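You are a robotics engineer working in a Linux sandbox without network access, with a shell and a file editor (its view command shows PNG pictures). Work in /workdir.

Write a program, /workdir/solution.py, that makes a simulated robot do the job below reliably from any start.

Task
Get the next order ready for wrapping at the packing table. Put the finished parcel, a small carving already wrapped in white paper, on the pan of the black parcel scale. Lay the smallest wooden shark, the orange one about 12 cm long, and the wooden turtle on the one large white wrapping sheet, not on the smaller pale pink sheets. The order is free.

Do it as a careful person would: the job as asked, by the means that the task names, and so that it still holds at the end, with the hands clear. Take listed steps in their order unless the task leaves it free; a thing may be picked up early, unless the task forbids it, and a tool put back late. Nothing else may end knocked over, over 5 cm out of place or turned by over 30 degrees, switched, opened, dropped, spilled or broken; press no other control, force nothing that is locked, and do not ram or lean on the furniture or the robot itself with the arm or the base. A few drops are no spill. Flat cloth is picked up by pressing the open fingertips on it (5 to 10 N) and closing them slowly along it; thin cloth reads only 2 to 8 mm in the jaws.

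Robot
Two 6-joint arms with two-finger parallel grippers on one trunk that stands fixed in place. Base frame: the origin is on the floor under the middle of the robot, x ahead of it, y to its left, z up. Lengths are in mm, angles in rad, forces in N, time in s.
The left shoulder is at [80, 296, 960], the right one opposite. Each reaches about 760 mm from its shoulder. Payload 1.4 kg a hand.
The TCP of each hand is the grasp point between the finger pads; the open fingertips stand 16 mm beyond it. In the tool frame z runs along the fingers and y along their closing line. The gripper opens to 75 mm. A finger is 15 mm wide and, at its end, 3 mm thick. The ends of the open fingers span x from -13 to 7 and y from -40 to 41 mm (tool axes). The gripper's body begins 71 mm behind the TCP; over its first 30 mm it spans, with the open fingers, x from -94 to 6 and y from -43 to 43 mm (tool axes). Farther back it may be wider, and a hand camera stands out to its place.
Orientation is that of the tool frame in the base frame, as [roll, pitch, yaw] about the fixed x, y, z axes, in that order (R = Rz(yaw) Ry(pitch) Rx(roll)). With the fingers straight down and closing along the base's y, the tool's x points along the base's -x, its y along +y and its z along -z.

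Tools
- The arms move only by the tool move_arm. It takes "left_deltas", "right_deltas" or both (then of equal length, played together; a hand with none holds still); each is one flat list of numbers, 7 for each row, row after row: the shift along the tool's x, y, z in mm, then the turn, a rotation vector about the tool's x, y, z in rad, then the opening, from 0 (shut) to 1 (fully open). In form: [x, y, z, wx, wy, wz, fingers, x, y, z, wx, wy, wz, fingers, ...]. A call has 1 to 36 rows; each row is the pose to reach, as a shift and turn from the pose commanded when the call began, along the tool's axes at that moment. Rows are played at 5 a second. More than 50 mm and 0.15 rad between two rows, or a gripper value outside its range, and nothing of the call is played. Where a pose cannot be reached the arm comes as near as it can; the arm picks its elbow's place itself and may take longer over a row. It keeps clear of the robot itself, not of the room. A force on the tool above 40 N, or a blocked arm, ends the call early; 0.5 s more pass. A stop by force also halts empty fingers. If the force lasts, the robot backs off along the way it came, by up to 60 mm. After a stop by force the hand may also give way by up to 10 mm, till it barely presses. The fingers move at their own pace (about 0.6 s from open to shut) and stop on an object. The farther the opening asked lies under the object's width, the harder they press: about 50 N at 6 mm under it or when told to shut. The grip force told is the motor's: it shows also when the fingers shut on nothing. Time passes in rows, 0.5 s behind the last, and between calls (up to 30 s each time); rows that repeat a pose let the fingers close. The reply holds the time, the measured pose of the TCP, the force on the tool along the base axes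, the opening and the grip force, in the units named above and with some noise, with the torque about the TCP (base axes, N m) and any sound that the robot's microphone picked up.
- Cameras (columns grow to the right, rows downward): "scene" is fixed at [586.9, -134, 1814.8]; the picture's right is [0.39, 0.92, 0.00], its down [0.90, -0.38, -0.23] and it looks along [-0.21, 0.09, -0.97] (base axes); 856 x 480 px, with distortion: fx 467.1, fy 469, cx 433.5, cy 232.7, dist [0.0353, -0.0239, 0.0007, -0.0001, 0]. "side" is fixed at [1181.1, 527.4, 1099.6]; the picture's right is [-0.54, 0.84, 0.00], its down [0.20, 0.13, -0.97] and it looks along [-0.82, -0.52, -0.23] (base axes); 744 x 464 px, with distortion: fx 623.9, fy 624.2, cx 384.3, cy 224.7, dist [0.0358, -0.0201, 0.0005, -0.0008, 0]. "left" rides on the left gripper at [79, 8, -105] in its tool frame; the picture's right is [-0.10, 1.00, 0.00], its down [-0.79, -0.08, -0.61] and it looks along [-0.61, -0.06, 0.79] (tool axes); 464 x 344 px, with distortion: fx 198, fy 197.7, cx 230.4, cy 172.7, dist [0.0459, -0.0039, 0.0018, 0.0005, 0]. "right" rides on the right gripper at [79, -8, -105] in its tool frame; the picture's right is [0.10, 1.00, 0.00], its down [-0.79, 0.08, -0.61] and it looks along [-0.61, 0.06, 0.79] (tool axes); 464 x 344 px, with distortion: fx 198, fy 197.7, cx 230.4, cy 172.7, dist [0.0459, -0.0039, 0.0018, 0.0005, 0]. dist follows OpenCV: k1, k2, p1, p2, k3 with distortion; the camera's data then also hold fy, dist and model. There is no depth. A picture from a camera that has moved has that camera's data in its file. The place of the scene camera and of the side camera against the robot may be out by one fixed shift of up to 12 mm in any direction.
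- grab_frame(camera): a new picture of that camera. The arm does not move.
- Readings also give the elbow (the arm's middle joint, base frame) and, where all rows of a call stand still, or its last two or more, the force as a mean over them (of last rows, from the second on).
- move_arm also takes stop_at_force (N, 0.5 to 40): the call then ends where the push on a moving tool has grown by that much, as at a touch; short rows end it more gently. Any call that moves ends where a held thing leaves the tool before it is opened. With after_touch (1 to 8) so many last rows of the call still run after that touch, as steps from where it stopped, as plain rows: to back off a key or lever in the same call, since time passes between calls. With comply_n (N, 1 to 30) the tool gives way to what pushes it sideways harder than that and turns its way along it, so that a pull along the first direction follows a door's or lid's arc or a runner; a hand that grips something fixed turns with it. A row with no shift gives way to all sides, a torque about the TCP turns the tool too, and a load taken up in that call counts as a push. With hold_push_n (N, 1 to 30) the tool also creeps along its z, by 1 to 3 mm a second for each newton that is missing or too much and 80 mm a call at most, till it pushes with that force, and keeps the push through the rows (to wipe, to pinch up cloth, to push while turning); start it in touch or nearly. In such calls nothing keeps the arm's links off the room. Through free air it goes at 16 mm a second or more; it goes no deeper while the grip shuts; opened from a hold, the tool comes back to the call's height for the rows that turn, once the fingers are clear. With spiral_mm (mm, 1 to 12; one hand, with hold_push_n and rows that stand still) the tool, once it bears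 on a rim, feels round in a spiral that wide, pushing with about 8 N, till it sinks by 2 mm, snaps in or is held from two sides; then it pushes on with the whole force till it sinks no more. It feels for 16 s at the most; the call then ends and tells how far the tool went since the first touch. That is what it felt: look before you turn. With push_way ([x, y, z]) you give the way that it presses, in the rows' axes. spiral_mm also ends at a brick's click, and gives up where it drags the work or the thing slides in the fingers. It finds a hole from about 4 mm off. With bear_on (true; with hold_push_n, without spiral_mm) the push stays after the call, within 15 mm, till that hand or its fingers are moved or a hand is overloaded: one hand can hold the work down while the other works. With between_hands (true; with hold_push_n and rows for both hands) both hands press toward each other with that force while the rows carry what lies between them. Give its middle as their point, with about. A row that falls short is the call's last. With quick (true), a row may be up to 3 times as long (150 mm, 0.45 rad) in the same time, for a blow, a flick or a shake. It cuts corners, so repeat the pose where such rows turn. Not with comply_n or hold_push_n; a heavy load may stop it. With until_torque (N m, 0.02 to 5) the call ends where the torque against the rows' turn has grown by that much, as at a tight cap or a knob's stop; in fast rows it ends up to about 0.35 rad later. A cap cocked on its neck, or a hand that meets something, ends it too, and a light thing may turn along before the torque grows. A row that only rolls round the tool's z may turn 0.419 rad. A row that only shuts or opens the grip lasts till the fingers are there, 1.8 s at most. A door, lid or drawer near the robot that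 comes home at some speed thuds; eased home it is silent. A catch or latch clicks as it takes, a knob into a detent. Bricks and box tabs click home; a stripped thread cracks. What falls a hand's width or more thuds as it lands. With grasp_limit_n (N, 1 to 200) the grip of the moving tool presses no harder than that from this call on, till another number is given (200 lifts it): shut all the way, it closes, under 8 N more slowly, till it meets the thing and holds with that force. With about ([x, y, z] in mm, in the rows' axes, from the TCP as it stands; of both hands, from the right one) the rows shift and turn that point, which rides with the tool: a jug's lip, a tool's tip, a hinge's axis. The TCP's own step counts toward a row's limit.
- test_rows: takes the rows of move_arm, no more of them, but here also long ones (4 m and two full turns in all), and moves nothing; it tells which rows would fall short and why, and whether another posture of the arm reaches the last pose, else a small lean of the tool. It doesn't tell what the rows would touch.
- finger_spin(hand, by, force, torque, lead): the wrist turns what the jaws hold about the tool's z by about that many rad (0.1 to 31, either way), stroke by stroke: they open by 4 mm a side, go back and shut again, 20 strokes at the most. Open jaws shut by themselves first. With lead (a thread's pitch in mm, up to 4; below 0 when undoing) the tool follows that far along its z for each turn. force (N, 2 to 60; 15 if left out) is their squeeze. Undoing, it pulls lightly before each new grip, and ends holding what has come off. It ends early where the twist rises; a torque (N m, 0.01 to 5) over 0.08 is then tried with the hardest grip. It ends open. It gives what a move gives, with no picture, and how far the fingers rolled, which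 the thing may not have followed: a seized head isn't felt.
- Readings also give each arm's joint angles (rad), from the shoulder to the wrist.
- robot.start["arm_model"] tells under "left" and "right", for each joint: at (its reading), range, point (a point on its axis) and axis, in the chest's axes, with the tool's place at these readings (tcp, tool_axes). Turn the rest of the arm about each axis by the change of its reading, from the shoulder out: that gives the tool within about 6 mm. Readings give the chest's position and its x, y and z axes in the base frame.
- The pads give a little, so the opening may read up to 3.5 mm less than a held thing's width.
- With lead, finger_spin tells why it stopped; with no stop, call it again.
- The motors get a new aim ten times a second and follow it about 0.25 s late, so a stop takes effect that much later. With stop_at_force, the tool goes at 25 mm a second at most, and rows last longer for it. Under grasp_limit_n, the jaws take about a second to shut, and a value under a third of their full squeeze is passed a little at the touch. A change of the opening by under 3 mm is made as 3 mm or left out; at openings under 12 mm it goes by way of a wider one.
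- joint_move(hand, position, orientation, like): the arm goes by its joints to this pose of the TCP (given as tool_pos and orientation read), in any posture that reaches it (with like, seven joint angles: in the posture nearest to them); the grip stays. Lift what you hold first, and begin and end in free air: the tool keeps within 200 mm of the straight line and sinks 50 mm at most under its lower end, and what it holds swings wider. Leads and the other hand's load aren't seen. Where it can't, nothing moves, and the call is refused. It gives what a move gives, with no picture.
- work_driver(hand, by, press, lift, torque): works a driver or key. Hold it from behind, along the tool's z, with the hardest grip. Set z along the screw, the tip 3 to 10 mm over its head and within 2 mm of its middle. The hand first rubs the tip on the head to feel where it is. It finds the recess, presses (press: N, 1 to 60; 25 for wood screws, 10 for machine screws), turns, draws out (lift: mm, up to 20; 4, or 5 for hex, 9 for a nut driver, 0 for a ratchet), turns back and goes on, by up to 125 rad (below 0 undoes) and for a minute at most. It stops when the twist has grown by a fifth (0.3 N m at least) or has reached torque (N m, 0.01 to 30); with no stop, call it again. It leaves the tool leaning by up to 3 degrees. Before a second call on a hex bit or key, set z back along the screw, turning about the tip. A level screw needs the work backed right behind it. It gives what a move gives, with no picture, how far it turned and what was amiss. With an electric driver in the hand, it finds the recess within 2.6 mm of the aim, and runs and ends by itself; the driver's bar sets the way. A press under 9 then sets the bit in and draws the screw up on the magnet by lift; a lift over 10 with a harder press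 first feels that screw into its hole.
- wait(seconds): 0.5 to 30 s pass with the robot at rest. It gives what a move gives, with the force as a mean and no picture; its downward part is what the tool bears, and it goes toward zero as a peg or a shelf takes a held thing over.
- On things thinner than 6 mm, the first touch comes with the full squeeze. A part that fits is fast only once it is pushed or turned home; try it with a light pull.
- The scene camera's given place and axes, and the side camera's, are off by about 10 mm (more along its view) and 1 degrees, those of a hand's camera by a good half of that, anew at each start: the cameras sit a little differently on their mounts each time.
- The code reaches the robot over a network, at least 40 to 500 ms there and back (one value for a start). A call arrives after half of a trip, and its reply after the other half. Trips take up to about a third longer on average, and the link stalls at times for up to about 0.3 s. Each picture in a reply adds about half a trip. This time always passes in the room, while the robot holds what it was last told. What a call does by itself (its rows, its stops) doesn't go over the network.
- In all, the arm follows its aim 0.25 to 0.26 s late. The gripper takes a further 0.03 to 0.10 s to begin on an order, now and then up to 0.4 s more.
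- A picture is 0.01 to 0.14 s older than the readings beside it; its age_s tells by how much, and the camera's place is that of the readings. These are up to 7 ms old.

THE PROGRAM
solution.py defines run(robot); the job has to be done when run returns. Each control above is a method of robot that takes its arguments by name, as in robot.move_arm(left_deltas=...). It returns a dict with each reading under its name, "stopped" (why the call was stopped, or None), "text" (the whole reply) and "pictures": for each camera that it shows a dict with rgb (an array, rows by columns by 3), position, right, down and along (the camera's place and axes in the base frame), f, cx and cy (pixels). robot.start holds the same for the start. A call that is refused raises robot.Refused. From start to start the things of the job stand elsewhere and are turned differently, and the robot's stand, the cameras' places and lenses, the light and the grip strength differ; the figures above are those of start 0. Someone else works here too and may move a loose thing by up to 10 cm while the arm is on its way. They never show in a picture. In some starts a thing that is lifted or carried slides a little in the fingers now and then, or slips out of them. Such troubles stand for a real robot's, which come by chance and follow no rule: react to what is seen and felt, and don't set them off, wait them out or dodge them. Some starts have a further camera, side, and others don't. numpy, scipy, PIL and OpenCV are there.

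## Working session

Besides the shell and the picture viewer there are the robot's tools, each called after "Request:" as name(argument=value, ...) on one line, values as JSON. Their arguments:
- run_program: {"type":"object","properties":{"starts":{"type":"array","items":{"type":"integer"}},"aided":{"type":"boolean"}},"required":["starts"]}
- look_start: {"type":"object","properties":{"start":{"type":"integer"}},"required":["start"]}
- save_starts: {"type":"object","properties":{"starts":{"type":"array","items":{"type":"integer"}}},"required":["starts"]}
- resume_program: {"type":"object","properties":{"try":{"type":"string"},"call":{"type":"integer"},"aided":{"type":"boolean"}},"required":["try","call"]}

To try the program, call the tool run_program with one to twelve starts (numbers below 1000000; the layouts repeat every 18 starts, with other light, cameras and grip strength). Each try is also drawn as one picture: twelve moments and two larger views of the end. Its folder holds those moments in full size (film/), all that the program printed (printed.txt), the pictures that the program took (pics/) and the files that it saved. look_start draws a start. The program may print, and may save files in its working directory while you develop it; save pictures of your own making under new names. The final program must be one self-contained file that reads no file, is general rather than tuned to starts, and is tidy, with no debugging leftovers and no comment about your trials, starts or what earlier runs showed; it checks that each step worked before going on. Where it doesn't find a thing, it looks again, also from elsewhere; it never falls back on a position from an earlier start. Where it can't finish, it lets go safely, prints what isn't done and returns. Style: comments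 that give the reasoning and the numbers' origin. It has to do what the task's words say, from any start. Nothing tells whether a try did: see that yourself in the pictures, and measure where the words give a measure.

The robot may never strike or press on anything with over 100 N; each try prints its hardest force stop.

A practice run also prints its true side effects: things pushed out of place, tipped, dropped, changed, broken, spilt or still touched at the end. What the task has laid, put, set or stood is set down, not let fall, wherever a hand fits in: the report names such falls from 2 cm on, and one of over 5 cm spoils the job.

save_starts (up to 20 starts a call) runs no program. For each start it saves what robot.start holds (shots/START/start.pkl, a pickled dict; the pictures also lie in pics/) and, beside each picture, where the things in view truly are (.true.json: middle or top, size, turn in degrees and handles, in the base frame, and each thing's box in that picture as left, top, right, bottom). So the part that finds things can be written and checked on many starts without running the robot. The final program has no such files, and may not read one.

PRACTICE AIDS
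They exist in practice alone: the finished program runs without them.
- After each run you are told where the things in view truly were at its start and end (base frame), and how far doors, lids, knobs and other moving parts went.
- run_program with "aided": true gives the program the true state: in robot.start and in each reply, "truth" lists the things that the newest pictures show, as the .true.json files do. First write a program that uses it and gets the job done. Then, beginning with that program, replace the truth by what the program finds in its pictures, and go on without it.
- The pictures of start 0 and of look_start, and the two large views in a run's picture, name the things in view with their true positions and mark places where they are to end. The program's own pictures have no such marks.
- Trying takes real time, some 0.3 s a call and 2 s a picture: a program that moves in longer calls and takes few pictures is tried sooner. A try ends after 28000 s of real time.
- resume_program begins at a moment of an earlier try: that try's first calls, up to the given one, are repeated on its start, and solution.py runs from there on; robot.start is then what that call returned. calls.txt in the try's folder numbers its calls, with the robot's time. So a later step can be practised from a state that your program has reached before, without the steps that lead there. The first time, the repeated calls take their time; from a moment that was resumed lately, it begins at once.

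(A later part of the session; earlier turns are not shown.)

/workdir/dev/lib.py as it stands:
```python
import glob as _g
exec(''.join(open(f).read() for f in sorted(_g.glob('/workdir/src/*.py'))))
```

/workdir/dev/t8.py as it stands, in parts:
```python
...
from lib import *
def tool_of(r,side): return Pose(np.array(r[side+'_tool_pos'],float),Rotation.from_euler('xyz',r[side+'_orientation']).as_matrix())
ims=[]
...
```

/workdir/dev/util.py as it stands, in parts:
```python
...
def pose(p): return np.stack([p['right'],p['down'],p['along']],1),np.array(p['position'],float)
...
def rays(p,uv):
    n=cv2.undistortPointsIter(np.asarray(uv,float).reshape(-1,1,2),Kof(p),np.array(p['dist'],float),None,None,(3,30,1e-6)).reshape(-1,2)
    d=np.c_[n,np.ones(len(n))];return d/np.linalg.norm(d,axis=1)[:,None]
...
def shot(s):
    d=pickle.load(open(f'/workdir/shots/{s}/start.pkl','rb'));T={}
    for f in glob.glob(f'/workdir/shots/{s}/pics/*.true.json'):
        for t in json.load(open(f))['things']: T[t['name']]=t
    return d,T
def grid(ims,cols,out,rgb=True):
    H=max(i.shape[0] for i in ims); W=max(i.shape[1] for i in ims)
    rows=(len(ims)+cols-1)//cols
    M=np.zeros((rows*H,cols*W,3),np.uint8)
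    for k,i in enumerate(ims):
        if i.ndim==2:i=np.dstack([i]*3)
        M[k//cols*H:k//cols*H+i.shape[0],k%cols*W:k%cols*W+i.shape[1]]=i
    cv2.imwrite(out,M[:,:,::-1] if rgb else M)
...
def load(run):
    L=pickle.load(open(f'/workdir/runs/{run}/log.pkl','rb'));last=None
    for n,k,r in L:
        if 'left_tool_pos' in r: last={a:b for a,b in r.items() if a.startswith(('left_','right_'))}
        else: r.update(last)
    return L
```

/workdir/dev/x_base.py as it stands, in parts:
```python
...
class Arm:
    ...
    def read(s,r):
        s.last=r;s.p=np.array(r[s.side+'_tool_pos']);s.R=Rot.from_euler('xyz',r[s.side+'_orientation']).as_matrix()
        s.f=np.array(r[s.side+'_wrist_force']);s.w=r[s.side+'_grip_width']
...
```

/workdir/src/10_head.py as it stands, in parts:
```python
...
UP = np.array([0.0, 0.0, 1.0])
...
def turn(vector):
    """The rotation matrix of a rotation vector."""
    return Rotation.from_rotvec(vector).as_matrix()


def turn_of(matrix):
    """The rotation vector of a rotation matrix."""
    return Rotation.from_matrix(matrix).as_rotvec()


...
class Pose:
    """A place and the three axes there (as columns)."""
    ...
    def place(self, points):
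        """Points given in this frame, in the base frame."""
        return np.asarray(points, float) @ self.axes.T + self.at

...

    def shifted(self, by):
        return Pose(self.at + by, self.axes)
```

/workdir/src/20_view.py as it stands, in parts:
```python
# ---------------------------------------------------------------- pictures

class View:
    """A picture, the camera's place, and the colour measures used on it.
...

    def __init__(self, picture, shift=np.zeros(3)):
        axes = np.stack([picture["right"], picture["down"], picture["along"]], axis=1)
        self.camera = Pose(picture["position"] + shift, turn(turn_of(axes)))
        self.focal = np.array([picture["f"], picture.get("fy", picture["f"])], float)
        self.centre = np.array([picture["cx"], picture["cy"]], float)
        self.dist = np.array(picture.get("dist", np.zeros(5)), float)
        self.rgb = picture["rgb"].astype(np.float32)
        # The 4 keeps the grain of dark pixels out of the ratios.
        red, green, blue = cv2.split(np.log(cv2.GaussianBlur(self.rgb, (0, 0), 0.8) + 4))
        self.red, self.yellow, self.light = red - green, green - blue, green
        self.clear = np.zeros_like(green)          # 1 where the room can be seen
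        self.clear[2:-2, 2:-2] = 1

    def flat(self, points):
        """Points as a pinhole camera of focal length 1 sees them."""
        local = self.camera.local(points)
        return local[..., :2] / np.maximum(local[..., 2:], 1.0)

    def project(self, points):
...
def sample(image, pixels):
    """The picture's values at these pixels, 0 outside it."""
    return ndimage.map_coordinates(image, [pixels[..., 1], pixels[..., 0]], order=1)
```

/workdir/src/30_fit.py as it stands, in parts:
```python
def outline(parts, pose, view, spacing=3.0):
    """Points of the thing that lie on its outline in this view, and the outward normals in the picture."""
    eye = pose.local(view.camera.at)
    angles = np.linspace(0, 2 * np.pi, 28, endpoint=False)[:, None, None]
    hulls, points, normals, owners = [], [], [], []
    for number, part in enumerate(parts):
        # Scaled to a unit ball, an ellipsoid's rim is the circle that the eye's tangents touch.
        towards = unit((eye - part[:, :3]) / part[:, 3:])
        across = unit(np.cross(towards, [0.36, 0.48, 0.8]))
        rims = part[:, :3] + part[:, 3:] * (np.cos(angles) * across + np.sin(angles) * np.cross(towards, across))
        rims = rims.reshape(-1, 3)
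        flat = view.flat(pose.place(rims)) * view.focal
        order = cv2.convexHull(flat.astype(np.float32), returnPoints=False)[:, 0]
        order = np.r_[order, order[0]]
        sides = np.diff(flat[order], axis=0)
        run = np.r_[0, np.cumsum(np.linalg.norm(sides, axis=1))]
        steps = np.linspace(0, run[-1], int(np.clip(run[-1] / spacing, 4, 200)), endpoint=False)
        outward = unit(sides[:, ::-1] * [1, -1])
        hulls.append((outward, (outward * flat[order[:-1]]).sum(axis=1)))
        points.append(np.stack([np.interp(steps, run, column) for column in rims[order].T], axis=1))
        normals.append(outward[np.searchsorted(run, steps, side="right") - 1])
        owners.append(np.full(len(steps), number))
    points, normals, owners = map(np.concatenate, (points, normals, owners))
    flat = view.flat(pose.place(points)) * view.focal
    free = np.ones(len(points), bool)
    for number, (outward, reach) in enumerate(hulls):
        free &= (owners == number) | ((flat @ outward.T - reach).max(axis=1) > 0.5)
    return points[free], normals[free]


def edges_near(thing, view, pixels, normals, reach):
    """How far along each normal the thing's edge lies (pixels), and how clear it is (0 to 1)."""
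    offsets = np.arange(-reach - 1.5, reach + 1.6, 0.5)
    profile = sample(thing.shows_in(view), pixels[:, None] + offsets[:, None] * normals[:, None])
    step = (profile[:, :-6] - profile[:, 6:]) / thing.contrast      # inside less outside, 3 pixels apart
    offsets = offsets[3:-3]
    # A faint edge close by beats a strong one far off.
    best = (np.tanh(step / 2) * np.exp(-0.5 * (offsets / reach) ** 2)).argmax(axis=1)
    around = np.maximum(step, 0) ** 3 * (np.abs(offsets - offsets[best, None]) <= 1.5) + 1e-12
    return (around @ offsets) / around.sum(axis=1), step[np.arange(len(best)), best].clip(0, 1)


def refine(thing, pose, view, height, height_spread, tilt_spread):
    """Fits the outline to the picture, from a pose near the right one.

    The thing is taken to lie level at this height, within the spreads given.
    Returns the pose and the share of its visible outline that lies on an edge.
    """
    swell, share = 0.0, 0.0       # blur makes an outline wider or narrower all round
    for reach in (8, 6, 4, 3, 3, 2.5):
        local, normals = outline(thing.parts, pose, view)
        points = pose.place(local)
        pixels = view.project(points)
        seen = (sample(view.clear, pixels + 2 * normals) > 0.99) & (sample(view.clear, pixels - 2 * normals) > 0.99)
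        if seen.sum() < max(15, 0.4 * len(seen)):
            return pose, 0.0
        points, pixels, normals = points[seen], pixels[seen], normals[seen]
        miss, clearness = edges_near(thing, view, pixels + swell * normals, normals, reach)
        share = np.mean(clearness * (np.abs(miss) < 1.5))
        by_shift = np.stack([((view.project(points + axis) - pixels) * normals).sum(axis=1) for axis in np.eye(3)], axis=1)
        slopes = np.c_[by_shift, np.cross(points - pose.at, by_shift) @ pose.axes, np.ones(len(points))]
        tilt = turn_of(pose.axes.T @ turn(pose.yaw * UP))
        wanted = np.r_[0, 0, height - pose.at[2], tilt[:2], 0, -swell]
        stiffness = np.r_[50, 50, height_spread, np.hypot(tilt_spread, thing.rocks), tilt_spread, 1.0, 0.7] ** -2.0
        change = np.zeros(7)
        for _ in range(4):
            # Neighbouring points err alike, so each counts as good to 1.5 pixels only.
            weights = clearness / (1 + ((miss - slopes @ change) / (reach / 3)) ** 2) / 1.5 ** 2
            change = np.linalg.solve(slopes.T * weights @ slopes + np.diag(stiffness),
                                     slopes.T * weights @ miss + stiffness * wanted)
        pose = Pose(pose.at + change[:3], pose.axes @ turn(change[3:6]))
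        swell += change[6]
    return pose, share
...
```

```bash
cd /workdir/src; python3 - <<'E'
s=open('20_view.py').read()
s=s.replace('''    def __init__(self, picture, shift=np.zeros(3)):
        axes = np.stack([picture["right"], picture["down"], picture["along"]], axis=1)
        self.camera = Pose(picture["position"] + shift, turn(turn_of(axes)))
''','''    def __init__(self, picture):
        axes = np.stack([picture["right"], picture["down"], picture["along"]], axis=1)
        self.camera = Pose(np.array(picture["position"], float), turn(turn_of(axes)))
''')
s=s.replace('''        self.rgb = picture["rgb"].astype(np.float32)
        # The 4 keeps the grain of dark pixels out of the ratios.
        red, green, blue = cv2.split(np.log(cv2.GaussianBlur(self.rgb, (0, 0), 0.8) + 4))
        self.red, self.yellow, self.light = red - green, green - blue, green
''','''        # The 4 keeps the grain of dark pixels out of the ratios.
        rgb = cv2.GaussianBlur(picture["rgb"].astype(np.float32), (0, 0), 0.8) + 4
        red, green, blue = cv2.split(np.log(rgb))
        self.red, self.yellow, self.light = red - green, green - blue, green
        # For finding edges: differences over the brightness round about, which
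        # a blurred edge crosses half way just where it truly lies.
        around = cv2.GaussianBlur(rgb[..., 1], (0, 0), 6)
        self.wood = (rgb[..., 0] - 1.1 * rgb[..., 1]) / around
        self.dark = -rgb[..., 1] / around
        self.paper = -self.red - 0.5 * self.yellow
''')
open('20_view.py','w').write(s)
s=open('10_head.py').read()
s=s.replace('''    def shifted(self, by):''','''    def __matmul__(self, other):
        """A pose given in this frame, in the base frame."""
        return Pose(self.place(other.at), self.axes @ other.axes)

    def inverse(self):
        return Pose(-self.at @ self.axes, self.axes.T)

    def shifted(self, by):''')
open('10_head.py','w').write(s)
s=open('30_fit.py').read()
s=s.replace('''        free &= (owners == number) | ((flat @ outward.T - reach).max(axis=1) > 0.5)
''','''        # Where two parts share a stretch of outline, the earlier one keeps it.
        free &= (flat @ outward.T - reach).max(axis=1) > np.where(owners > number, 0.3, -0.3)
''')
s=s.replace('thing.shows_in(view)','getattr(view, thing.measure)')
s=s.replace('''def refine(thing, pose, view, height, height_spread, tilt_spread):
    """Fits the outline to the picture, from a pose near the right one.

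    The thing is taken to lie level at this height, within the spreads given.
    Returns''','''def refine(thing, pose, view, expected, spreads):
    """Fits the outline to the picture, from a pose near the right one.

    The spreads tell how far the pose may be from the expected one: three along
    the base's axes, then three about the thing's own.
    Returns''')
s=s.replace('''        tilt = turn_of(pose.axes.T @ turn(pose.yaw * UP))
        wanted = np.r_[0, 0, height - pose.at[2], tilt[:2], 0, -swell]
        stiffness = np.r_[50, 50, height_spread, np.hypot(tilt_spread, thing.rocks), tilt_spread, 1.0, 0.7] ** -2.0
''','''        wanted = np.r_[expected.at - pose.at, turn_of(pose.axes.T @ expected.axes), -swell]
''')
s=s.replace('''    for reach in (8, 6''','''    stiffness = np.r_[spreads, 0.5] ** -2.0
    for reach in (8, 6''')
open('30_fit.py','w').write(s)
E
cd ../dev; cat > fing.py <<'E'
from util import *
from lib import *
import types
from scipy.optimize import least_squares
def tool_of(r,side): return Pose(np.array(r[side+'_tool_pos'],float),Rotation.from_euler('xyz',r[side+'_orientation']).as_matrix())
def parts(x):
    ty,fx,fz,bx,my,mz,oy,m2y,m2z=x
    a=[[6.5,38,16],[6.5,ty,16],[fx,38,fz],[bx,38,-55],[6.5,my,mz]]
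    b=[[6.5,my,mz],[6.5,m2y,m2z],[bx,38,-55]]
    c=[[6.5,m2y,m2z],[6.5,oy,-55],[bx,38,-55]]
    return [np.c_[np.array(p)*[1,s,1],np.full((len(p),3),.3)] for p in (a,b,c) for s in(1,-1)]
x=np.array([40.5,-4,16,-80,48,-15,62,55,-35.])
views=[];tools=[]
for s in range(58):
    d,T=shot(s);v=View(d['pictures']['left']);v.clear[232:]=0;views.append(v);tools.append(tool_of(d,'left'))
SP=[4,4,4,.008,.008,.008]
def init(th,v,t):
    best=None
    loc,nr=outline(th.parts,t,v,4);px=v.project(t.place(loc));ok=sample(v.clear,px+[0,15])>.99;px=px[ok];nr=nr[ok];loc=loc[ok]
    g=np.arange(-12,12.1,2);sh=np.array(list(product(g,g,g)))
    px=v.project(t.place(loc+sh[:,None]));st=(sample(v.dark,px-2*nr)-sample(v.dark,px+2*nr))/.3
    return t@Pose(sh[np.tanh(st).mean(1).argmax()],np.eye(3))
A=np.linspace(0,2*np.pi,360,endpoint=False);N=np.stack([np.cos(A),np.sin(A)],1)
poses=None
for it in range(12):
    th=types.SimpleNamespace(parts=parts(x),measure='dark',contrast=.3)
    if poses is None or it==3: poses=[init(th,v,t) for v,t in zip(views,tools)]
    out=[refine(th,p,v,t,SP) for p,v,t in zip(poses,views,tools)];poses=[o[0] for o in out]
    rel=np.array([np.r_[(t.inverse()@p).at,np.degrees(turn_of((t.inverse()@p).axes))] for p,t in zip(poses,tools)])
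    m=rel.mean(0)
    if it<8: poses=[p@Pose(-m[:3],turn(-np.radians(m[3:]))) for p in poses]
    D=[]
    for v,p,o in zip(views,poses,out):
        loc,nr=outline(th.parts,o[0],v,3.);px=v.project(o[0].place(loc));ok=sample(v.clear,px+[0,3])>.99;px=px[ok];nr=nr[ok]
        mm,cl=edges_near(th,v,px,nr,7 if it<4 else 3);q=(px+mm[:,None]*nr)[cl>.9];D.append(v.flat(v.camera.at+100*v.rays(q))*v.focal@N.T)
    def res(z):
        r=[];P=parts(z)
        for v,p,d in zip(views,poses,D):
            r.append(np.min([(d-(v.flat(p.place(q[:,:3]))*v.focal@N.T).max(0)).max(1) for q in P],0)-.45)
        return np.r_[np.concatenate(r),(z-x)*.5]
    r=least_squares(res,x,loss='soft_l1',diff_step=1e-3,max_nfev=5);x=r.x
    print(it,x,'rms',np.sqrt(np.mean(r.fun**2)).round(2),'mean',m,'sd',rel.std(0),np.round(np.percentile([o[1] for o in out],[0,10,50]),2),flush=True)
ims=[]
for i in (0,5,13):
    v=views[i];p=out[i][0];loc,nr=outline(parts(x),p,v,3);px=v.project(p.place(loc));im=cv2.resize(shot(i)[0]['pictures']['left']['rgb'][125:265,80:400],None,fx=2,fy=2)
    for q in (px-[80,125])*2+.5: cv2.circle(im,(int(round(q[0])),int(round(q[1]))),1,(0,255,255),-1)
    ims.append(im)
grid(ims,3,'a.png')
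E
timeout 570 python3 fing.py | tail -5
```

```text
7 [ 39.7   -5.67  14.81 -56.51  44.86 -12.14  62.14  56.52 -38.99] rms 0.41 mean [-0.06  0.1  -0.39 -0.04 -0.03  0.02] sd [4.64 2.51 5.16 0.25 0.14 0.15] [0.87 0.89 0.94]
8 [ 39.85  -5.31  15.52 -56.14  44.84 -11.65  62.12  56.89 -39.39] rms 0.41 mean [-0.07  0.1  -0.3  -0.04 -0.01  0.01] sd [4.64 2.51 5.16 0.25 0.14 0.15] [0.87 0.9  0.94]
9 [ 39.94  -5.4   15.45 -56.    44.9  -11.41  62.13  57.35 -40.12] rms 0.4 mean [-0.17  0.09 -0.39 -0.04  0.    0.01] sd [4.65 2.51 5.2  0.25 0.14 0.15] [0.87 0.9  0.94]
10 [ 40.03  -5.18  15.58 -55.96  44.91 -11.08  62.13  58.01 -41.39] rms 0.38 mean [-0.27  0.08 -0.42 -0.04  0.02  0.01] sd [4.66 2.51 5.23 0.25 0.14 0.15] [0.87 0.9  0.94]
11 [ 40.12  -5.23  15.42 -56.01  44.95 -10.86  62.13  58.6  -42.48] rms 0.38 mean [-0.36  0.08 -0.45 -0.05  0.04  0.01] sd [4.66 2.51 5.23 0.25 0.14 0.15] [0.86 0.9  0.94]
```

```bash
cd /workdir; ls -la . src dev runs; cat src/10_head.py src/20_view.py src/30_fit.py
```

```text
.:
total 40
drwxr-xr-x  8 agent agent 4096 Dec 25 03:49 .
drwxr-xr-x 22 root  root  4096 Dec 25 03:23 ..
drwxr-xr-x  2 agent agent 4096 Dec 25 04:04 dev
drwxr-xr-x  2 agent agent 4096 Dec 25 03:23 pics
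drwxr-xr-x  6 agent agent 4096 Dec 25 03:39 runs
drwxr-xr-x 60 agent agent 4096 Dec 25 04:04 shots
-rw-r--r--  1 agent agent 7218 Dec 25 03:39 solution.py
drwxr-xr-x  2 agent agent 4096 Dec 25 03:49 src
drwxr-xr-x  3 agent agent 4096 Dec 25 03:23 start0

dev:
total 123712
drwxr-xr-x 2 agent agent      4096 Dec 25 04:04 .
drwxr-xr-x 8 agent agent      4096 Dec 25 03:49 ..
-rw-r--r-- 1 agent agent    542366 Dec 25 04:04 a.png
-rw-r--r-- 1 agent agent   1527973 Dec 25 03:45 b.png
-rw-r--r-- 1 agent agent      4177 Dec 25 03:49 ba.py
-rw-r--r-- 1 agent agent      2065 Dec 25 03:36 camfit.py
-rw-r--r-- 1 agent agent      2800 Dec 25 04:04 fing.py
-rw-r--r-- 1 agent agent      1250 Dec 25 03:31 kin_test.py
-rw-r--r-- 1 agent agent        94 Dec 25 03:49 lib.py
-rw-r--r-- 1 agent agent       716 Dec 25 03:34 logmont.py
-rw-r--r-- 1 agent agent   3099990 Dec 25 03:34 m0.png
-rw-r--r-- 1 agent agent   3554529 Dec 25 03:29 m1.png
-rw-r--r-- 1 agent agent   3698712 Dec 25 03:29 m2.png
-rw-r--r-- 1 agent agent       595 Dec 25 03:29 mont.py
-rw-r--r-- 1 agent agent       667 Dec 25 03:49 shapes0.py
-rw-r--r-- 1 agent agent       834 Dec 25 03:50 shark.pkl
-rw-r--r-- 1 agent agent    888266 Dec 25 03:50 shark.png
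-rw-r--r-- 1 agent agent       587 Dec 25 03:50 shark.txt
-rw-r--r-- 1 agent agent       688 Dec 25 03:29 summ.py
-rw-r--r-- 1 agent agent       504 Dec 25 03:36 t1.py
-rw-r--r-- 1 agent agent       691 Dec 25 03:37 t2.py
-rw-r--r-- 1 agent agent       556 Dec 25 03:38 t3.py
-rw-r--r-- 1 agent agent       642 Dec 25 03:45 t4.py
-rw-r--r-- 1 agent agent      1236 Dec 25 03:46 t5.py
-rw-r--r-- 1 agent agent      1044 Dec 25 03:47 t6.py
-rw-r--r-- 1 agent agent      2042 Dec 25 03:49 t7.py
-rw-r--r-- 1 agent agent       814 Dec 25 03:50 t8.py
-rw-r--r-- 1 agent agent       495 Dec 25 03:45 tagmont.py
-rw-r--r-- 1 agent agent       168 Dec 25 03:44 tags.py
-rw-r--r-- 1 agent agent       690 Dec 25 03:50 turtle.pkl
-rw-r--r-- 1 agent agent   1020050 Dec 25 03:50 turtle.png
-rw-r--r-- 1 agent agent       482 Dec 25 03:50 turtle.txt
-rw-r--r-- 1 agent agent      2297 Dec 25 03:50 util.py
-rw-r--r-- 1 agent agent 112204962 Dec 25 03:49 views.pkl
-rw-r--r-- 1 agent agent      1452 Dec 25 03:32 x1.py
-rw-r--r-- 1 agent agent      3175 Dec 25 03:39 x2.py
-rw-r--r-- 1 agent agent      2667 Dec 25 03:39 x_base.py
-rw-r--r-- 1 agent agent      1376 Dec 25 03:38 x_plan.py

runs:
total 24
drwxr-xr-x 6 agent agent 4096 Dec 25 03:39 .
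drwxr-xr-x 8 agent agent 4096 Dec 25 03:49 ..
drwxr-xr-x 4 agent agent 4096 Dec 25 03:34 002_start0
drwxr-xr-x 4 agent agent 4096 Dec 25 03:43 003_start0
drwxr-xr-x 4 agent agent 4096 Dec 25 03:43 003_start13
drwxr-xr-x 4 agent agent 4096 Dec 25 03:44 003_start5

src:
total 24
drwxr-xr-x 2 agent agent 4096 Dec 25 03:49 .
drwxr-xr-x 8 agent agent 4096 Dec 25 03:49 ..
-rw-r--r-- 1 agent agent 2233 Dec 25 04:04 10_head.py
-rw-r--r-- 1 agent agent 2982 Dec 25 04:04 20_view.py
-rw-r--r-- 1 agent agent 5682 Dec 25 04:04 30_fit.py
"""Gets an order ready at the packing table.

The parcel goes on the pan of the scale (right hand); the small shark and the
turtle go on the white sheet (left hand).  The scene camera says roughly where
things are.  It and the arm's readings are both off by a centimetre or more, so
each grip is aimed with the hand's own camera, by fitting the thing's outline.
After every step the table is looked at again, and whatever is not in its place
is taken up anew.  Lengths are in mm, angles in rad, all in the base frame.
"""
from dataclasses import dataclass
from itertools import product

import cv2
import numpy as np
from scipy import ndimage
from scipy.spatial.transform import Rotation

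TABLE_Z = 750.0                   # the table's top; each grip feels for it again
UP = np.array([0.0, 0.0, 1.0])
DEG = np.pi / 180


def turn(vector):
    """The rotation matrix of a rotation vector."""
    return Rotation.from_rotvec(vector).as_matrix()


def turn_of(matrix):
    """The rotation vector of a rotation matrix."""
    return Rotation.from_matrix(matrix).as_rotvec()


def unit(vectors):
    return vectors / np.maximum(np.linalg.norm(vectors, axis=-1, keepdims=True), 1e-9)


def wrap(angle, period=2 * np.pi):
    return (angle + period / 2) % period - period / 2


@dataclass
class Pose:
    """A place and the three axes there (as columns)."""
    at: np.ndarray
    axes: np.ndarray

    @staticmethod
    def lying(x, y, yaw, z=TABLE_Z):
        return Pose(np.array([x, y, z], float), turn(yaw * UP))

    @property
    def yaw(self):
        return np.arctan2(self.axes[1, 0], self.axes[0, 0])

    def place(self, points):
        """Points given in this frame, in the base frame."""
        return np.asarray(points, float) @ self.axes.T + self.at

    def local(self, points):
        """Points given in the base frame, in this frame."""
        return (np.asarray(points, float) - self.at) @ self.axes

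    def __matmul__(self, other):
        """A pose given in this frame, in the base frame."""
        return Pose(self.place(other.at), self.axes @ other.axes)

    def inverse(self):
        return Pose(-self.at @ self.axes, self.axes.T)

    def shifted(self, by):
        return Pose(self.at + by, self.axes)


# ---------------------------------------------------------------- pictures

class View:
    """A picture, the camera's place, and the colour measures used on it.

    Ratios of the colours change little with light and shade.  The cloth is
    pinkish: white paper is less red than it, and the wood far redder.
    """

    def __init__(self, picture):
        axes = np.stack([picture["right"], picture["down"], picture["along"]], axis=1)
        self.camera = Pose(np.array(picture["position"], float), turn(turn_of(axes)))
        self.focal = np.array([picture["f"], picture.get("fy", picture["f"])], float)
        self.centre = np.array([picture["cx"], picture["cy"]], float)
        self.dist = np.array(picture.get("dist", np.zeros(5)), float)
        # The 4 keeps the grain of dark pixels out of the ratios.
        rgb = cv2.GaussianBlur(picture["rgb"].astype(np.float32), (0, 0), 0.8) + 4
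        red, green, blue = cv2.split(np.log(rgb))
        self.red, self.yellow, self.light = red - green, green - blue, green
        # For finding edges: differences over the brightness round about, which
        # a blurred edge crosses half way just where it truly lies.
        around = cv2.GaussianBlur(rgb[..., 1], (0, 0), 6)
        self.wood = (rgb[..., 0] - 1.1 * rgb[..., 1]) / around
        self.dark = -rgb[..., 1] / around
        self.paper = -self.red - 0.5 * self.yellow
        self.clear = np.zeros_like(green)          # 1 where the room can be seen
        self.clear[2:-2, 2:-2] = 1

    def flat(self, points):
        """Points as a pinhole camera of focal length 1 sees them."""
        local = self.camera.local(points)
        return local[..., :2] / np.maximum(local[..., 2:], 1.0)

    def project(self, points):
        flat = self.flat(points)
        x, y = flat[..., 0], flat[..., 1]
        r2 = np.minimum(x * x + y * y, 3.0)        # the lens model folds back far outside the picture
        k1, k2, p1, p2, k3 = self.dist
        gain = 1 + r2 * (k1 + r2 * (k2 + r2 * k3))
        bent = np.stack([x * gain + 2 * p1 * x * y + p2 * (r2 + 2 * x * x),
                         y * gain + 2 * p2 * x * y + p1 * (r2 + 2 * y * y)], axis=-1)
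        return bent * self.focal + self.centre

    def rays(self, pixels):
        bent = (np.asarray(pixels, float).reshape(-1, 1, 2) - self.centre) / self.focal
        flat = cv2.undistortPoints(bent, np.eye(3), self.dist).reshape(-1, 2)
        return unit(np.c_[flat, np.ones(len(flat))] @ self.camera.axes.T)

    def hide(self, points, margin):
        """Marks what lies behind the hull of these points as not seen."""
        hull = cv2.convexHull(self.project(points).clip(-5000, 5000).astype(np.int32))
        cv2.fillConvexPoly(self.clear, hull, 0)
        cv2.polylines(self.clear, [hull], True, 0, 2 * margin + 1)


def sample(image, pixels):
    """The picture's values at these pixels, 0 outside it."""
    return ndimage.map_coordinates(image, [pixels[..., 1], pixels[..., 0]], order=1)


def outline(parts, pose, view, spacing=3.0):
    """Points of the thing that lie on its outline in this view, and the outward normals in the picture."""
    eye = pose.local(view.camera.at)
    angles = np.linspace(0, 2 * np.pi, 28, endpoint=False)[:, None, None]
    hulls, points, normals, owners = [], [], [], []
    for number, part in enumerate(parts):
        # Scaled to a unit ball, an ellipsoid's rim is the circle that the eye's tangents touch.
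        towards = unit((eye - part[:, :3]) / part[:, 3:])
        across = unit(np.cross(towards, [0.36, 0.48, 0.8]))
        rims = part[:, :3] + part[:, 3:] * (np.cos(angles) * across + np.sin(angles) * np.cross(towards, across))
        rims = rims.reshape(-1, 3)
        flat = view.flat(pose.place(rims)) * view.focal
        order = cv2.convexHull(flat.astype(np.float32), returnPoints=False)[:, 0]
        order = np.r_[order, order[0]]
        sides = np.diff(flat[order], axis=0)
        run = np.r_[0, np.cumsum(np.linalg.norm(sides, axis=1))]
        steps = np.linspace(0, run[-1], int(np.clip(run[-1] / spacing, 4, 200)), endpoint=False)
        outward = unit(sides[:, ::-1] * [1, -1])
        hulls.append((outward, (outward * flat[order[:-1]]).sum(axis=1)))
        points.append(np.stack([np.interp(steps, run, column) for column in rims[order].T], axis=1))
        normals.append(outward[np.searchsorted(run, steps, side="right") - 1])
        owners.append(np.full(len(steps), number))
    points, normals, owners = map(np.concatenate, (points, normals, owners))
    flat = view.flat(pose.place(points)) * view.focal
    free = np.ones(len(points), bool)
    for number, (outward, reach) in enumerate(hulls):
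        # Where two parts share a stretch of outline, the earlier one keeps it.
        free &= (flat @ outward.T - reach).max(axis=1) > np.where(owners > number, 0.3, -0.3)
    return points[free], normals[free]


def edges_near(thing, view, pixels, normals, reach):
    """How far along each normal the thing's edge lies (pixels), and how clear it is (0 to 1)."""
    offsets = np.arange(-reach - 1.5, reach + 1.6, 0.5)
    profile = sample(getattr(view, thing.measure), pixels[:, None] + offsets[:, None] * normals[:, None])
    step = (profile[:, :-6] - profile[:, 6:]) / thing.contrast      # inside less outside, 3 pixels apart
    offsets = offsets[3:-3]
    # A faint edge close by beats a strong one far off.
    best = (np.tanh(step / 2) * np.exp(-0.5 * (offsets / reach) ** 2)).argmax(axis=1)
    around = np.maximum(step, 0) ** 3 * (np.abs(offsets - offsets[best, None]) <= 1.5) + 1e-12
    return (around @ offsets) / around.sum(axis=1), step[np.arange(len(best)), best].clip(0, 1)


def refine(thing, pose, view, expected, spreads):
    """Fits the outline to the picture, from a pose near the right one.

    The spreads tell how far the pose may be from the expected one: three along
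    the base's axes, then three about the thing's own.
    Returns the pose and the share of its visible outline that lies on an edge.
    """
    swell, share = 0.0, 0.0       # blur makes an outline wider or narrower all round
    stiffness = np.r_[spreads, 0.5] ** -2.0
    for reach in (8, 6, 4, 3, 3, 2.5):
        local, normals = outline(thing.parts, pose, view)
        points = pose.place(local)
        pixels = view.project(points)
        seen = (sample(view.clear, pixels + 2 * normals) > 0.99) & (sample(view.clear, pixels - 2 * normals) > 0.99)
        if seen.sum() < max(15, 0.4 * len(seen)):
            return pose, 0.0
        points, pixels, normals = points[seen], pixels[seen], normals[seen]
        miss, clearness = edges_near(thing, view, pixels + swell * normals, normals, reach)
        share = np.mean(clearness * (np.abs(miss) < 1.5))
        by_shift = np.stack([((view.project(points + axis) - pixels) * normals).sum(axis=1) for axis in np.eye(3)], axis=1)
        slopes = np.c_[by_shift, np.cross(points - pose.at, by_shift) @ pose.axes, np.ones(len(points))]
        wanted = np.r_[expected.at - pose.at, turn_of(pose.axes.T @ expected.axes), -swell]
        change = np.zeros(7)
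        for _ in range(4):
            # Neighbouring points err alike, so each counts as good to 1.5 pixels only.
            weights = clearness / (1 + ((miss - slopes @ change) / (reach / 3)) ** 2) / 1.5 ** 2
            change = np.linalg.solve(slopes.T * weights @ slopes + np.diag(stiffness),
                                     slopes.T * weights @ miss + stiffness * wanted)
        pose = Pose(pose.at + change[:3], pose.axes @ turn(change[3:6]))
        swell += change[6]
    return pose, share


def search(thing, view, near, radius, yaws, pitch):
    """The level poses within the radius whose outlines best follow edges in the picture, best first."""
    steps = np.arange(-radius, radius + 1, pitch)
    shifts = np.stack([*np.meshgrid(steps, steps), np.zeros((len(steps),) * 2)], axis=-1).reshape(-1, 3)
    scale = view.focal[0] / np.linalg.norm(near - view.camera.at)          # pixels a mm
    gap = max(1.5, 0.6 * pitch * scale)
    image = cv2.GaussianBlur(getattr(view, thing.measure), (0, 0), gap / 3)
    found = []
    for yaw in yaws:
        pose = Pose(near, turn(yaw * UP))
        local, normals = outline(thing.parts, pose, view, spacing=6 * scale)
        pixels = view.project(pose.place(local) + shifts[:, None])
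        step = (sample(image, pixels - gap * normals) - sample(image, pixels + gap * normals)) / thing.contrast
        score = (np.tanh(step) * sample(view.clear, pixels)).mean(axis=1)
        found.append((score.max(), pose.shifted(shifts[score.argmax()])))
    return [pose for _, pose in sorted(found, key=lambda item: -item[0])]
```

```bash
cd /workdir; cat dev/lib.py dev/util.py dev/x_base.py dev/x_plan.py dev/x2.py
```

```text
import glob as _g
exec(''.join(open(f).read() for f in sorted(_g.glob('/workdir/src/*.py'))))
import pickle, json, glob, numpy as np, cv2
from scipy.spatial.transform import Rotation as Rot
np.set_printoptions(precision=2, suppress=True, linewidth=170)
def rv(v): return Rot.from_rotvec(v).as_matrix()
def Kof(p): return np.array([[p['f'],0,p['cx']],[0,p.get('fy',p['f']),p['cy']],[0,0,1]])
def pose(p): return np.stack([p['right'],p['down'],p['along']],1),np.array(p['position'],float)
def proj(p,X,R=None,c=None):
    if R is None:R,c=pose(p)
    Xc=(np.asarray(X,float)-c)@R
    x=Xc[...,0]/Xc[...,2];y=Xc[...,1]/Xc[...,2];r2=x*x+y*y
    k1,k2,p1,p2,k3=p['dist'];g=1+r2*(k1+r2*(k2+r2*k3))
    u=np.stack([p['f']*(x*g+2*p1*x*y+p2*(r2+2*x*x))+p['cx'],p['fy']*(y*g+p1*(r2+2*y*y)+2*p2*x*y)+p['cy']],-1)
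    u[(Xc[...,2]<1)|(r2>2.6)]=-1e4
    return u
def rays(p,uv):
    n=cv2.undistortPointsIter(np.asarray(uv,float).reshape(-1,1,2),Kof(p),np.array(p['dist'],float),None,None,(3,30,1e-6)).reshape(-1,2)
    d=np.c_[n,np.ones(len(n))];return d/np.linalg.norm(d,axis=1)[:,None]
def ortho(p,x0,x1,y0,y1,z,s=1.,R=None,c=None):
    X,Y=np.meshgrid(np.arange(x0,x1,1/s),np.arange(y0,y1,1/s),indexing='ij')
    u=proj(p,np.stack([X,Y,np.full_like(X,z)],-1),R,c).astype(np.float32)
    return cv2.remap(p['rgb'],u[...,0],u[...,1],cv2.INTER_CUBIC)
def shot(s):
    d=pickle.load(open(f'/workdir/shots/{s}/start.pkl','rb'));T={}
    for f in glob.glob(f'/workdir/shots/{s}/pics/*.true.json'):
        for t in json.load(open(f))['things']: T[t['name']]=t
    return d,T
def grid(ims,cols,out,rgb=True):
    H=max(i.shape[0] for i in ims); W=max(i.shape[1] for i in ims)
    rows=(len(ims)+cols-1)//cols
    M=np.zeros((rows*H,cols*W,3),np.uint8)
    for k,i in enumerate(ims):
        if i.ndim==2:i=np.dstack([i]*3)
        M[k//cols*H:k//cols*H+i.shape[0],k%cols*W:k%cols*W+i.shape[1]]=i
    cv2.imwrite(out,M[:,:,::-1] if rgb else M)
def rect(t):
    a=np.radians(t['yaw']);R=np.array([[np.cos(a),-np.sin(a)],[np.sin(a),np.cos(a)]])
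    return (np.array([[1,1],[1,-1],[-1,-1],[-1,1]])*np.array(t['size'][:2])/2)@R.T+t.get('centre',t.get('top'))[:2]
def load(run):
    L=pickle.load(open(f'/workdir/runs/{run}/log.pkl','rb'));last=None
    for n,k,r in L:
        if 'left_tool_pos' in r: last={a:b for a,b in r.items() if a.startswith(('left_','right_'))}
        else: r.update(last)
    return L
import pickle, time
import numpy as np, cv2
from scipy.spatial.transform import Rotation as Rot
np.set_printoptions(precision=2, suppress=True, linewidth=170)

def rv(v): return Rot.from_rotvec(v).as_matrix()
def lg(R): return Rot.from_matrix(R).as_rotvec()
DOWN=np.diag([-1.,1,-1])
def orient(yaw, lean=0., roll=0.):
    return rv([0,0,yaw])@rv([0,-lean,0])@rv([roll,0,0])@DOWN

def ik(side,p,R):
    base=np.array([60.,300. if side=='left' else -300.,960.])
    W=p-R@np.array([44.,0,166.3])-base
    az=np.arctan2(W[1],W[0])
    Rl=rv([0,0,-az])@R
    z=Rl[:,2]
    pitch=np.arctan2(-z[2],z[0])
    q5=np.arcsin(z[1])
    r=np.hypot(W[0],W[1])-20-74*np.cos(pitch); h=W[2]+74*np.sin(pitch)
    d=np.hypot(r,h)
    Rw=(rv([0,pitch,0])@rv([0,0,q5])@np.array([[0,0,1.],[0,1,0],[-1,0,0]])).T@Rl
    q6=np.arctan2(Rw[1,0],Rw[0,0])
    c=np.clip((d*d-264**2-252.3**2)/(2*264*252.3),-1,1); bend=np.arccos(c)
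    up=np.arctan2(h,r)+np.arctan2(252.3*np.sin(bend),264+252.3*np.cos(bend))
    q4=pitch+(up-bend)-0.2403
    return np.array([az,np.pi/2-up,bend+0.2403,q4,q5,q6]),d

class Log:
    def __init__(s,robot):
        s.r=robot; s.start=robot.start; s.Refused=robot.Refused; s.L=[('start',{},robot.start)]
    def __getattr__(s,n):
        f=getattr(s.r,n)
        def g(*a,**k):
            r=f(*a,**k); s.L.append((n,k,r)); return r
        return g
    def save(s,name='log.pkl'):
        pickle.dump(s.L,open(name,'wb'))

class Arm:
    def __init__(s,robot,side):
        s.robot=robot;s.side=side;s.read(robot.start);s.cp=s.p.copy();s.cR=s.R.copy();s.grip=1.
    def read(s,r):
        s.last=r;s.p=np.array(r[s.side+'_tool_pos']);s.R=Rot.from_euler('xyz',r[s.side+'_orientation']).as_matrix()
        s.f=np.array(r[s.side+'_wrist_force']);s.w=r[s.side+'_grip_width']
    def go(s,p=None,R=None,grip=None,step=30,hold=1,tag='',**kw):
        p=s.cp if p is None else np.array(p,float);R=s.cR if R is None else R
        if grip is not None:s.grip=grip
        dp=s.cR.T@(p-s.cp);w=lg(s.cR.T@R)
        n=int(max(1,np.ceil(np.linalg.norm(dp)/step),np.ceil(np.linalg.norm(w)/0.12)))
        rows=[[*(dp*k/n),*(w*k/n),s.grip] for k in list(range(1,n+1))+[n]*hold]
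        t=time.time()
        r=s.robot.move_arm(**{s.side+'_deltas':[float(x) for row in rows for x in row]},**kw)
        s.cp=p.copy();s.cR=R.copy();s.read(r);r['cmd']=(s.side,p.copy(),R.copy(),tag)
        print(tag,s.side,'t',r['clock'],'cmd',p,'err',s.p-p,'rot',np.degrees(lg(s.R@R.T)),'F',s.f,'w',s.w,r['stopped'],r[s.side+'_finger_force'])
        return r
def truth(r,name):
    T=r['truth']
    T=T['things'] if isinstance(T,dict) else T
    for t in T:
        if t['name']==name:return t
HAND=np.array([[7,41,16,0],[7,-41,16,0],[-13,41,16,0],[-13,-41,16,0],
  [-94,70,-55,0],[-94,-70,-55,0],[6,78,-55,0],[6,-78,-55,0],[-94,70,-85,0],[-94,-70,-85,0],[6,78,-85,0],[6,-78,-85,0],
  [79,0,-105,26],[-44,0,-166,42]],float)
def feas(side,p,R,dmax=503):
    q,d=ik(side,p,R)
    return d<dmax and abs(q[3])<1.48 and abs(q[4])<1.4 and abs(q[5])<1.98 and q[2]<2.9, q,d
def plan(side,c,axis,z,wall=None,shifts=(0,),devs=(0,),rolls=(0,)):
    best=None
    for flip in (0,np.pi):
      for dv in devs:
       for ro in rolls:
        for s in shifts:
         for lean in np.radians(np.arange(-40,41,5)):
            R=orient(axis+flip+np.radians(dv),lean,np.radians(ro))
            p=np.array([c[0]+s*np.cos(axis),c[1]+s*np.sin(axis),z])
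            cost=(np.degrees(lean)/20)**2+(s/15)**2+(dv/6)**2+(ro/4)**2
            if best and cost>best[0]:continue
            ok,q,d=feas(side,p,R)
            if not ok or not feas(side,p+[0,0,50],R,510)[0]:continue
            P=HAND[:,:3]@R.T+p
            cl=999
            if wall is not None:
                cl=(P[:,1]-HAND[:,3]-wall).min()
                if cl<10:continue
            if (P[4:,2]-HAND[4:,3]).min()<770:continue
            best=(cost,p,R,dict(yaw=round(np.degrees((axis+flip+np.pi)%(2*np.pi)-np.pi)),lean=round(np.degrees(lean)),s=s,dv=dv,ro=ro,d=round(d),cl=round(cl),q6=round(q[5],2)))
    return best
def run(robot):
    robot=Log(robot)
    L=Arm(robot,'left');Rr=Arm(robot,'right')
    S=robot.start
    def pic(cam,tag):
        r=robot.grab_frame(camera=cam);r['tag']=tag;return r
    def pick(A,name,g,zc,grip0,force):
        _,p,R,info=g;print(name,info)
        A.go([p[0],p[1],900] if A is L else p+[-10,0,90],R,tag='above',grip=grip0)
        pic(A.side,name+' high')
        A.go(p+[0,0,55],R,tag='hover')
        pic(A.side,name+' hover')
        e=A.p-A.cp
        A.go(p-e+[0,0,30],R,tag='mid',step=15)
        pic(A.side,name+' mid')
        e=A.p-A.cp
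        A.go(p-e,R,tag='low',step=10)
        for k in range(5):
            z0=A.p[2]
            A.go(A.cp-[0,0,4],tag='probe',hold=2)
            if z0-A.p[2]<1 or name=='parcel':break
        pic(A.side,name+' bottom')
        zt=A.p[2]
        if name!='parcel':
            for k in range(8):
                A.go(A.cp+[0,0,4],tag='ease',hold=1)
                if A.p[2]>zt+2:break
        A.go(grip=0,hold=6,tag='shut',grasp_limit_n=force)
        pic(A.side,name+' shut')
        zg=A.p[2]
        A.go(A.cp+[0,0,55],tag='lift',step=12)
        r=pic(A.side,name+' lifted')
        return zg
    def place(A,name,xy,R,z,opening):
        A.go([xy[0],xy[1],A.cp[2]],R,tag='carry',step=20)
        pic(A.side,name+' carried')
        pic('scene',name+' carried')
        A.go([xy[0],xy[1],z+5],R,tag='down',step=10)
        for k in range(5):
            z0=A.p[2]
            A.go(A.cp-[0,0,4],tag='probe',hold=2)
            if z0-A.p[2]<1:break
        pic(A.side,name+' set')
        A.go(grip=opening,hold=3,tag='open')
        pic(A.side,name+' opened')
        A.go(A.cp+[0,0,70],tag='up',step=15)
        pic(A.side,name+' left')
    try:
        sheet=np.array(truth(S,'white wrapping sheet')['centre'])
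        for name,key,dy,g0 in (('shark','wooden orange shark carving',-20,.7),('turtle','wooden turtle carving',120,.9)):
            t=truth(S,key);a=np.radians(t['yaw'])
            g=plan('left',t['centre'],a,772,devs=(0,-8,8),rolls=(0,-5,5))
            zg=pick(L,name,g,0,g0,20)
            if name=='turtle': L.go([sheet[0]-100,380,L.cp[2]],tag='via',step=20)
            R=rv([0,0,-np.radians(g[3]['yaw'])])@g[2]
            place(L,name,[sheet[0]-60,sheet[1]+dy],R,zg,g0)
        L.go([300,330,950],orient(0))
        t=truth(S,'carving wrapped in paper');wall=truth(S,'large sealed carton')['centre'][1]+155
        pan=np.array(truth(S,'parcel scale pan')['top'])
        g=plan('right',t['centre'],np.radians(t['yaw']),776,wall,shifts=(0,-10,10,-20,20,-30,30),devs=(0,-8,8),rolls=(0,-5,5))
        Rr.go([Rr.cp[0],wall+170,Rr.cp[2]],orient(0),tag='out')
        Rr.go([pan[0]-10,pan[1]+10,900],orient(0),tag='scale')
        pic('right','scale')
        Rr.go([490,t['centre'][1]*.5+pan[1]*.5+15,880],orient(0),tag='parcel far')
        pic('right','parcel far')
        zg=pick(Rr,'parcel',g,0,1.,25)
        R=rv([0,0,-np.radians(g[3]['yaw'])])@g[2] if abs(g[3]['yaw'])<60 else g[2]
        Rr.go(Rr.cp+[0,0,10])
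        place(Rr,'parcel',pan[:2],R,zg+17,1.)
        Rr.go([280,wall+170,950],orient(0),tag='home')
        pic('scene','end')
    finally:
        robot.save()
```

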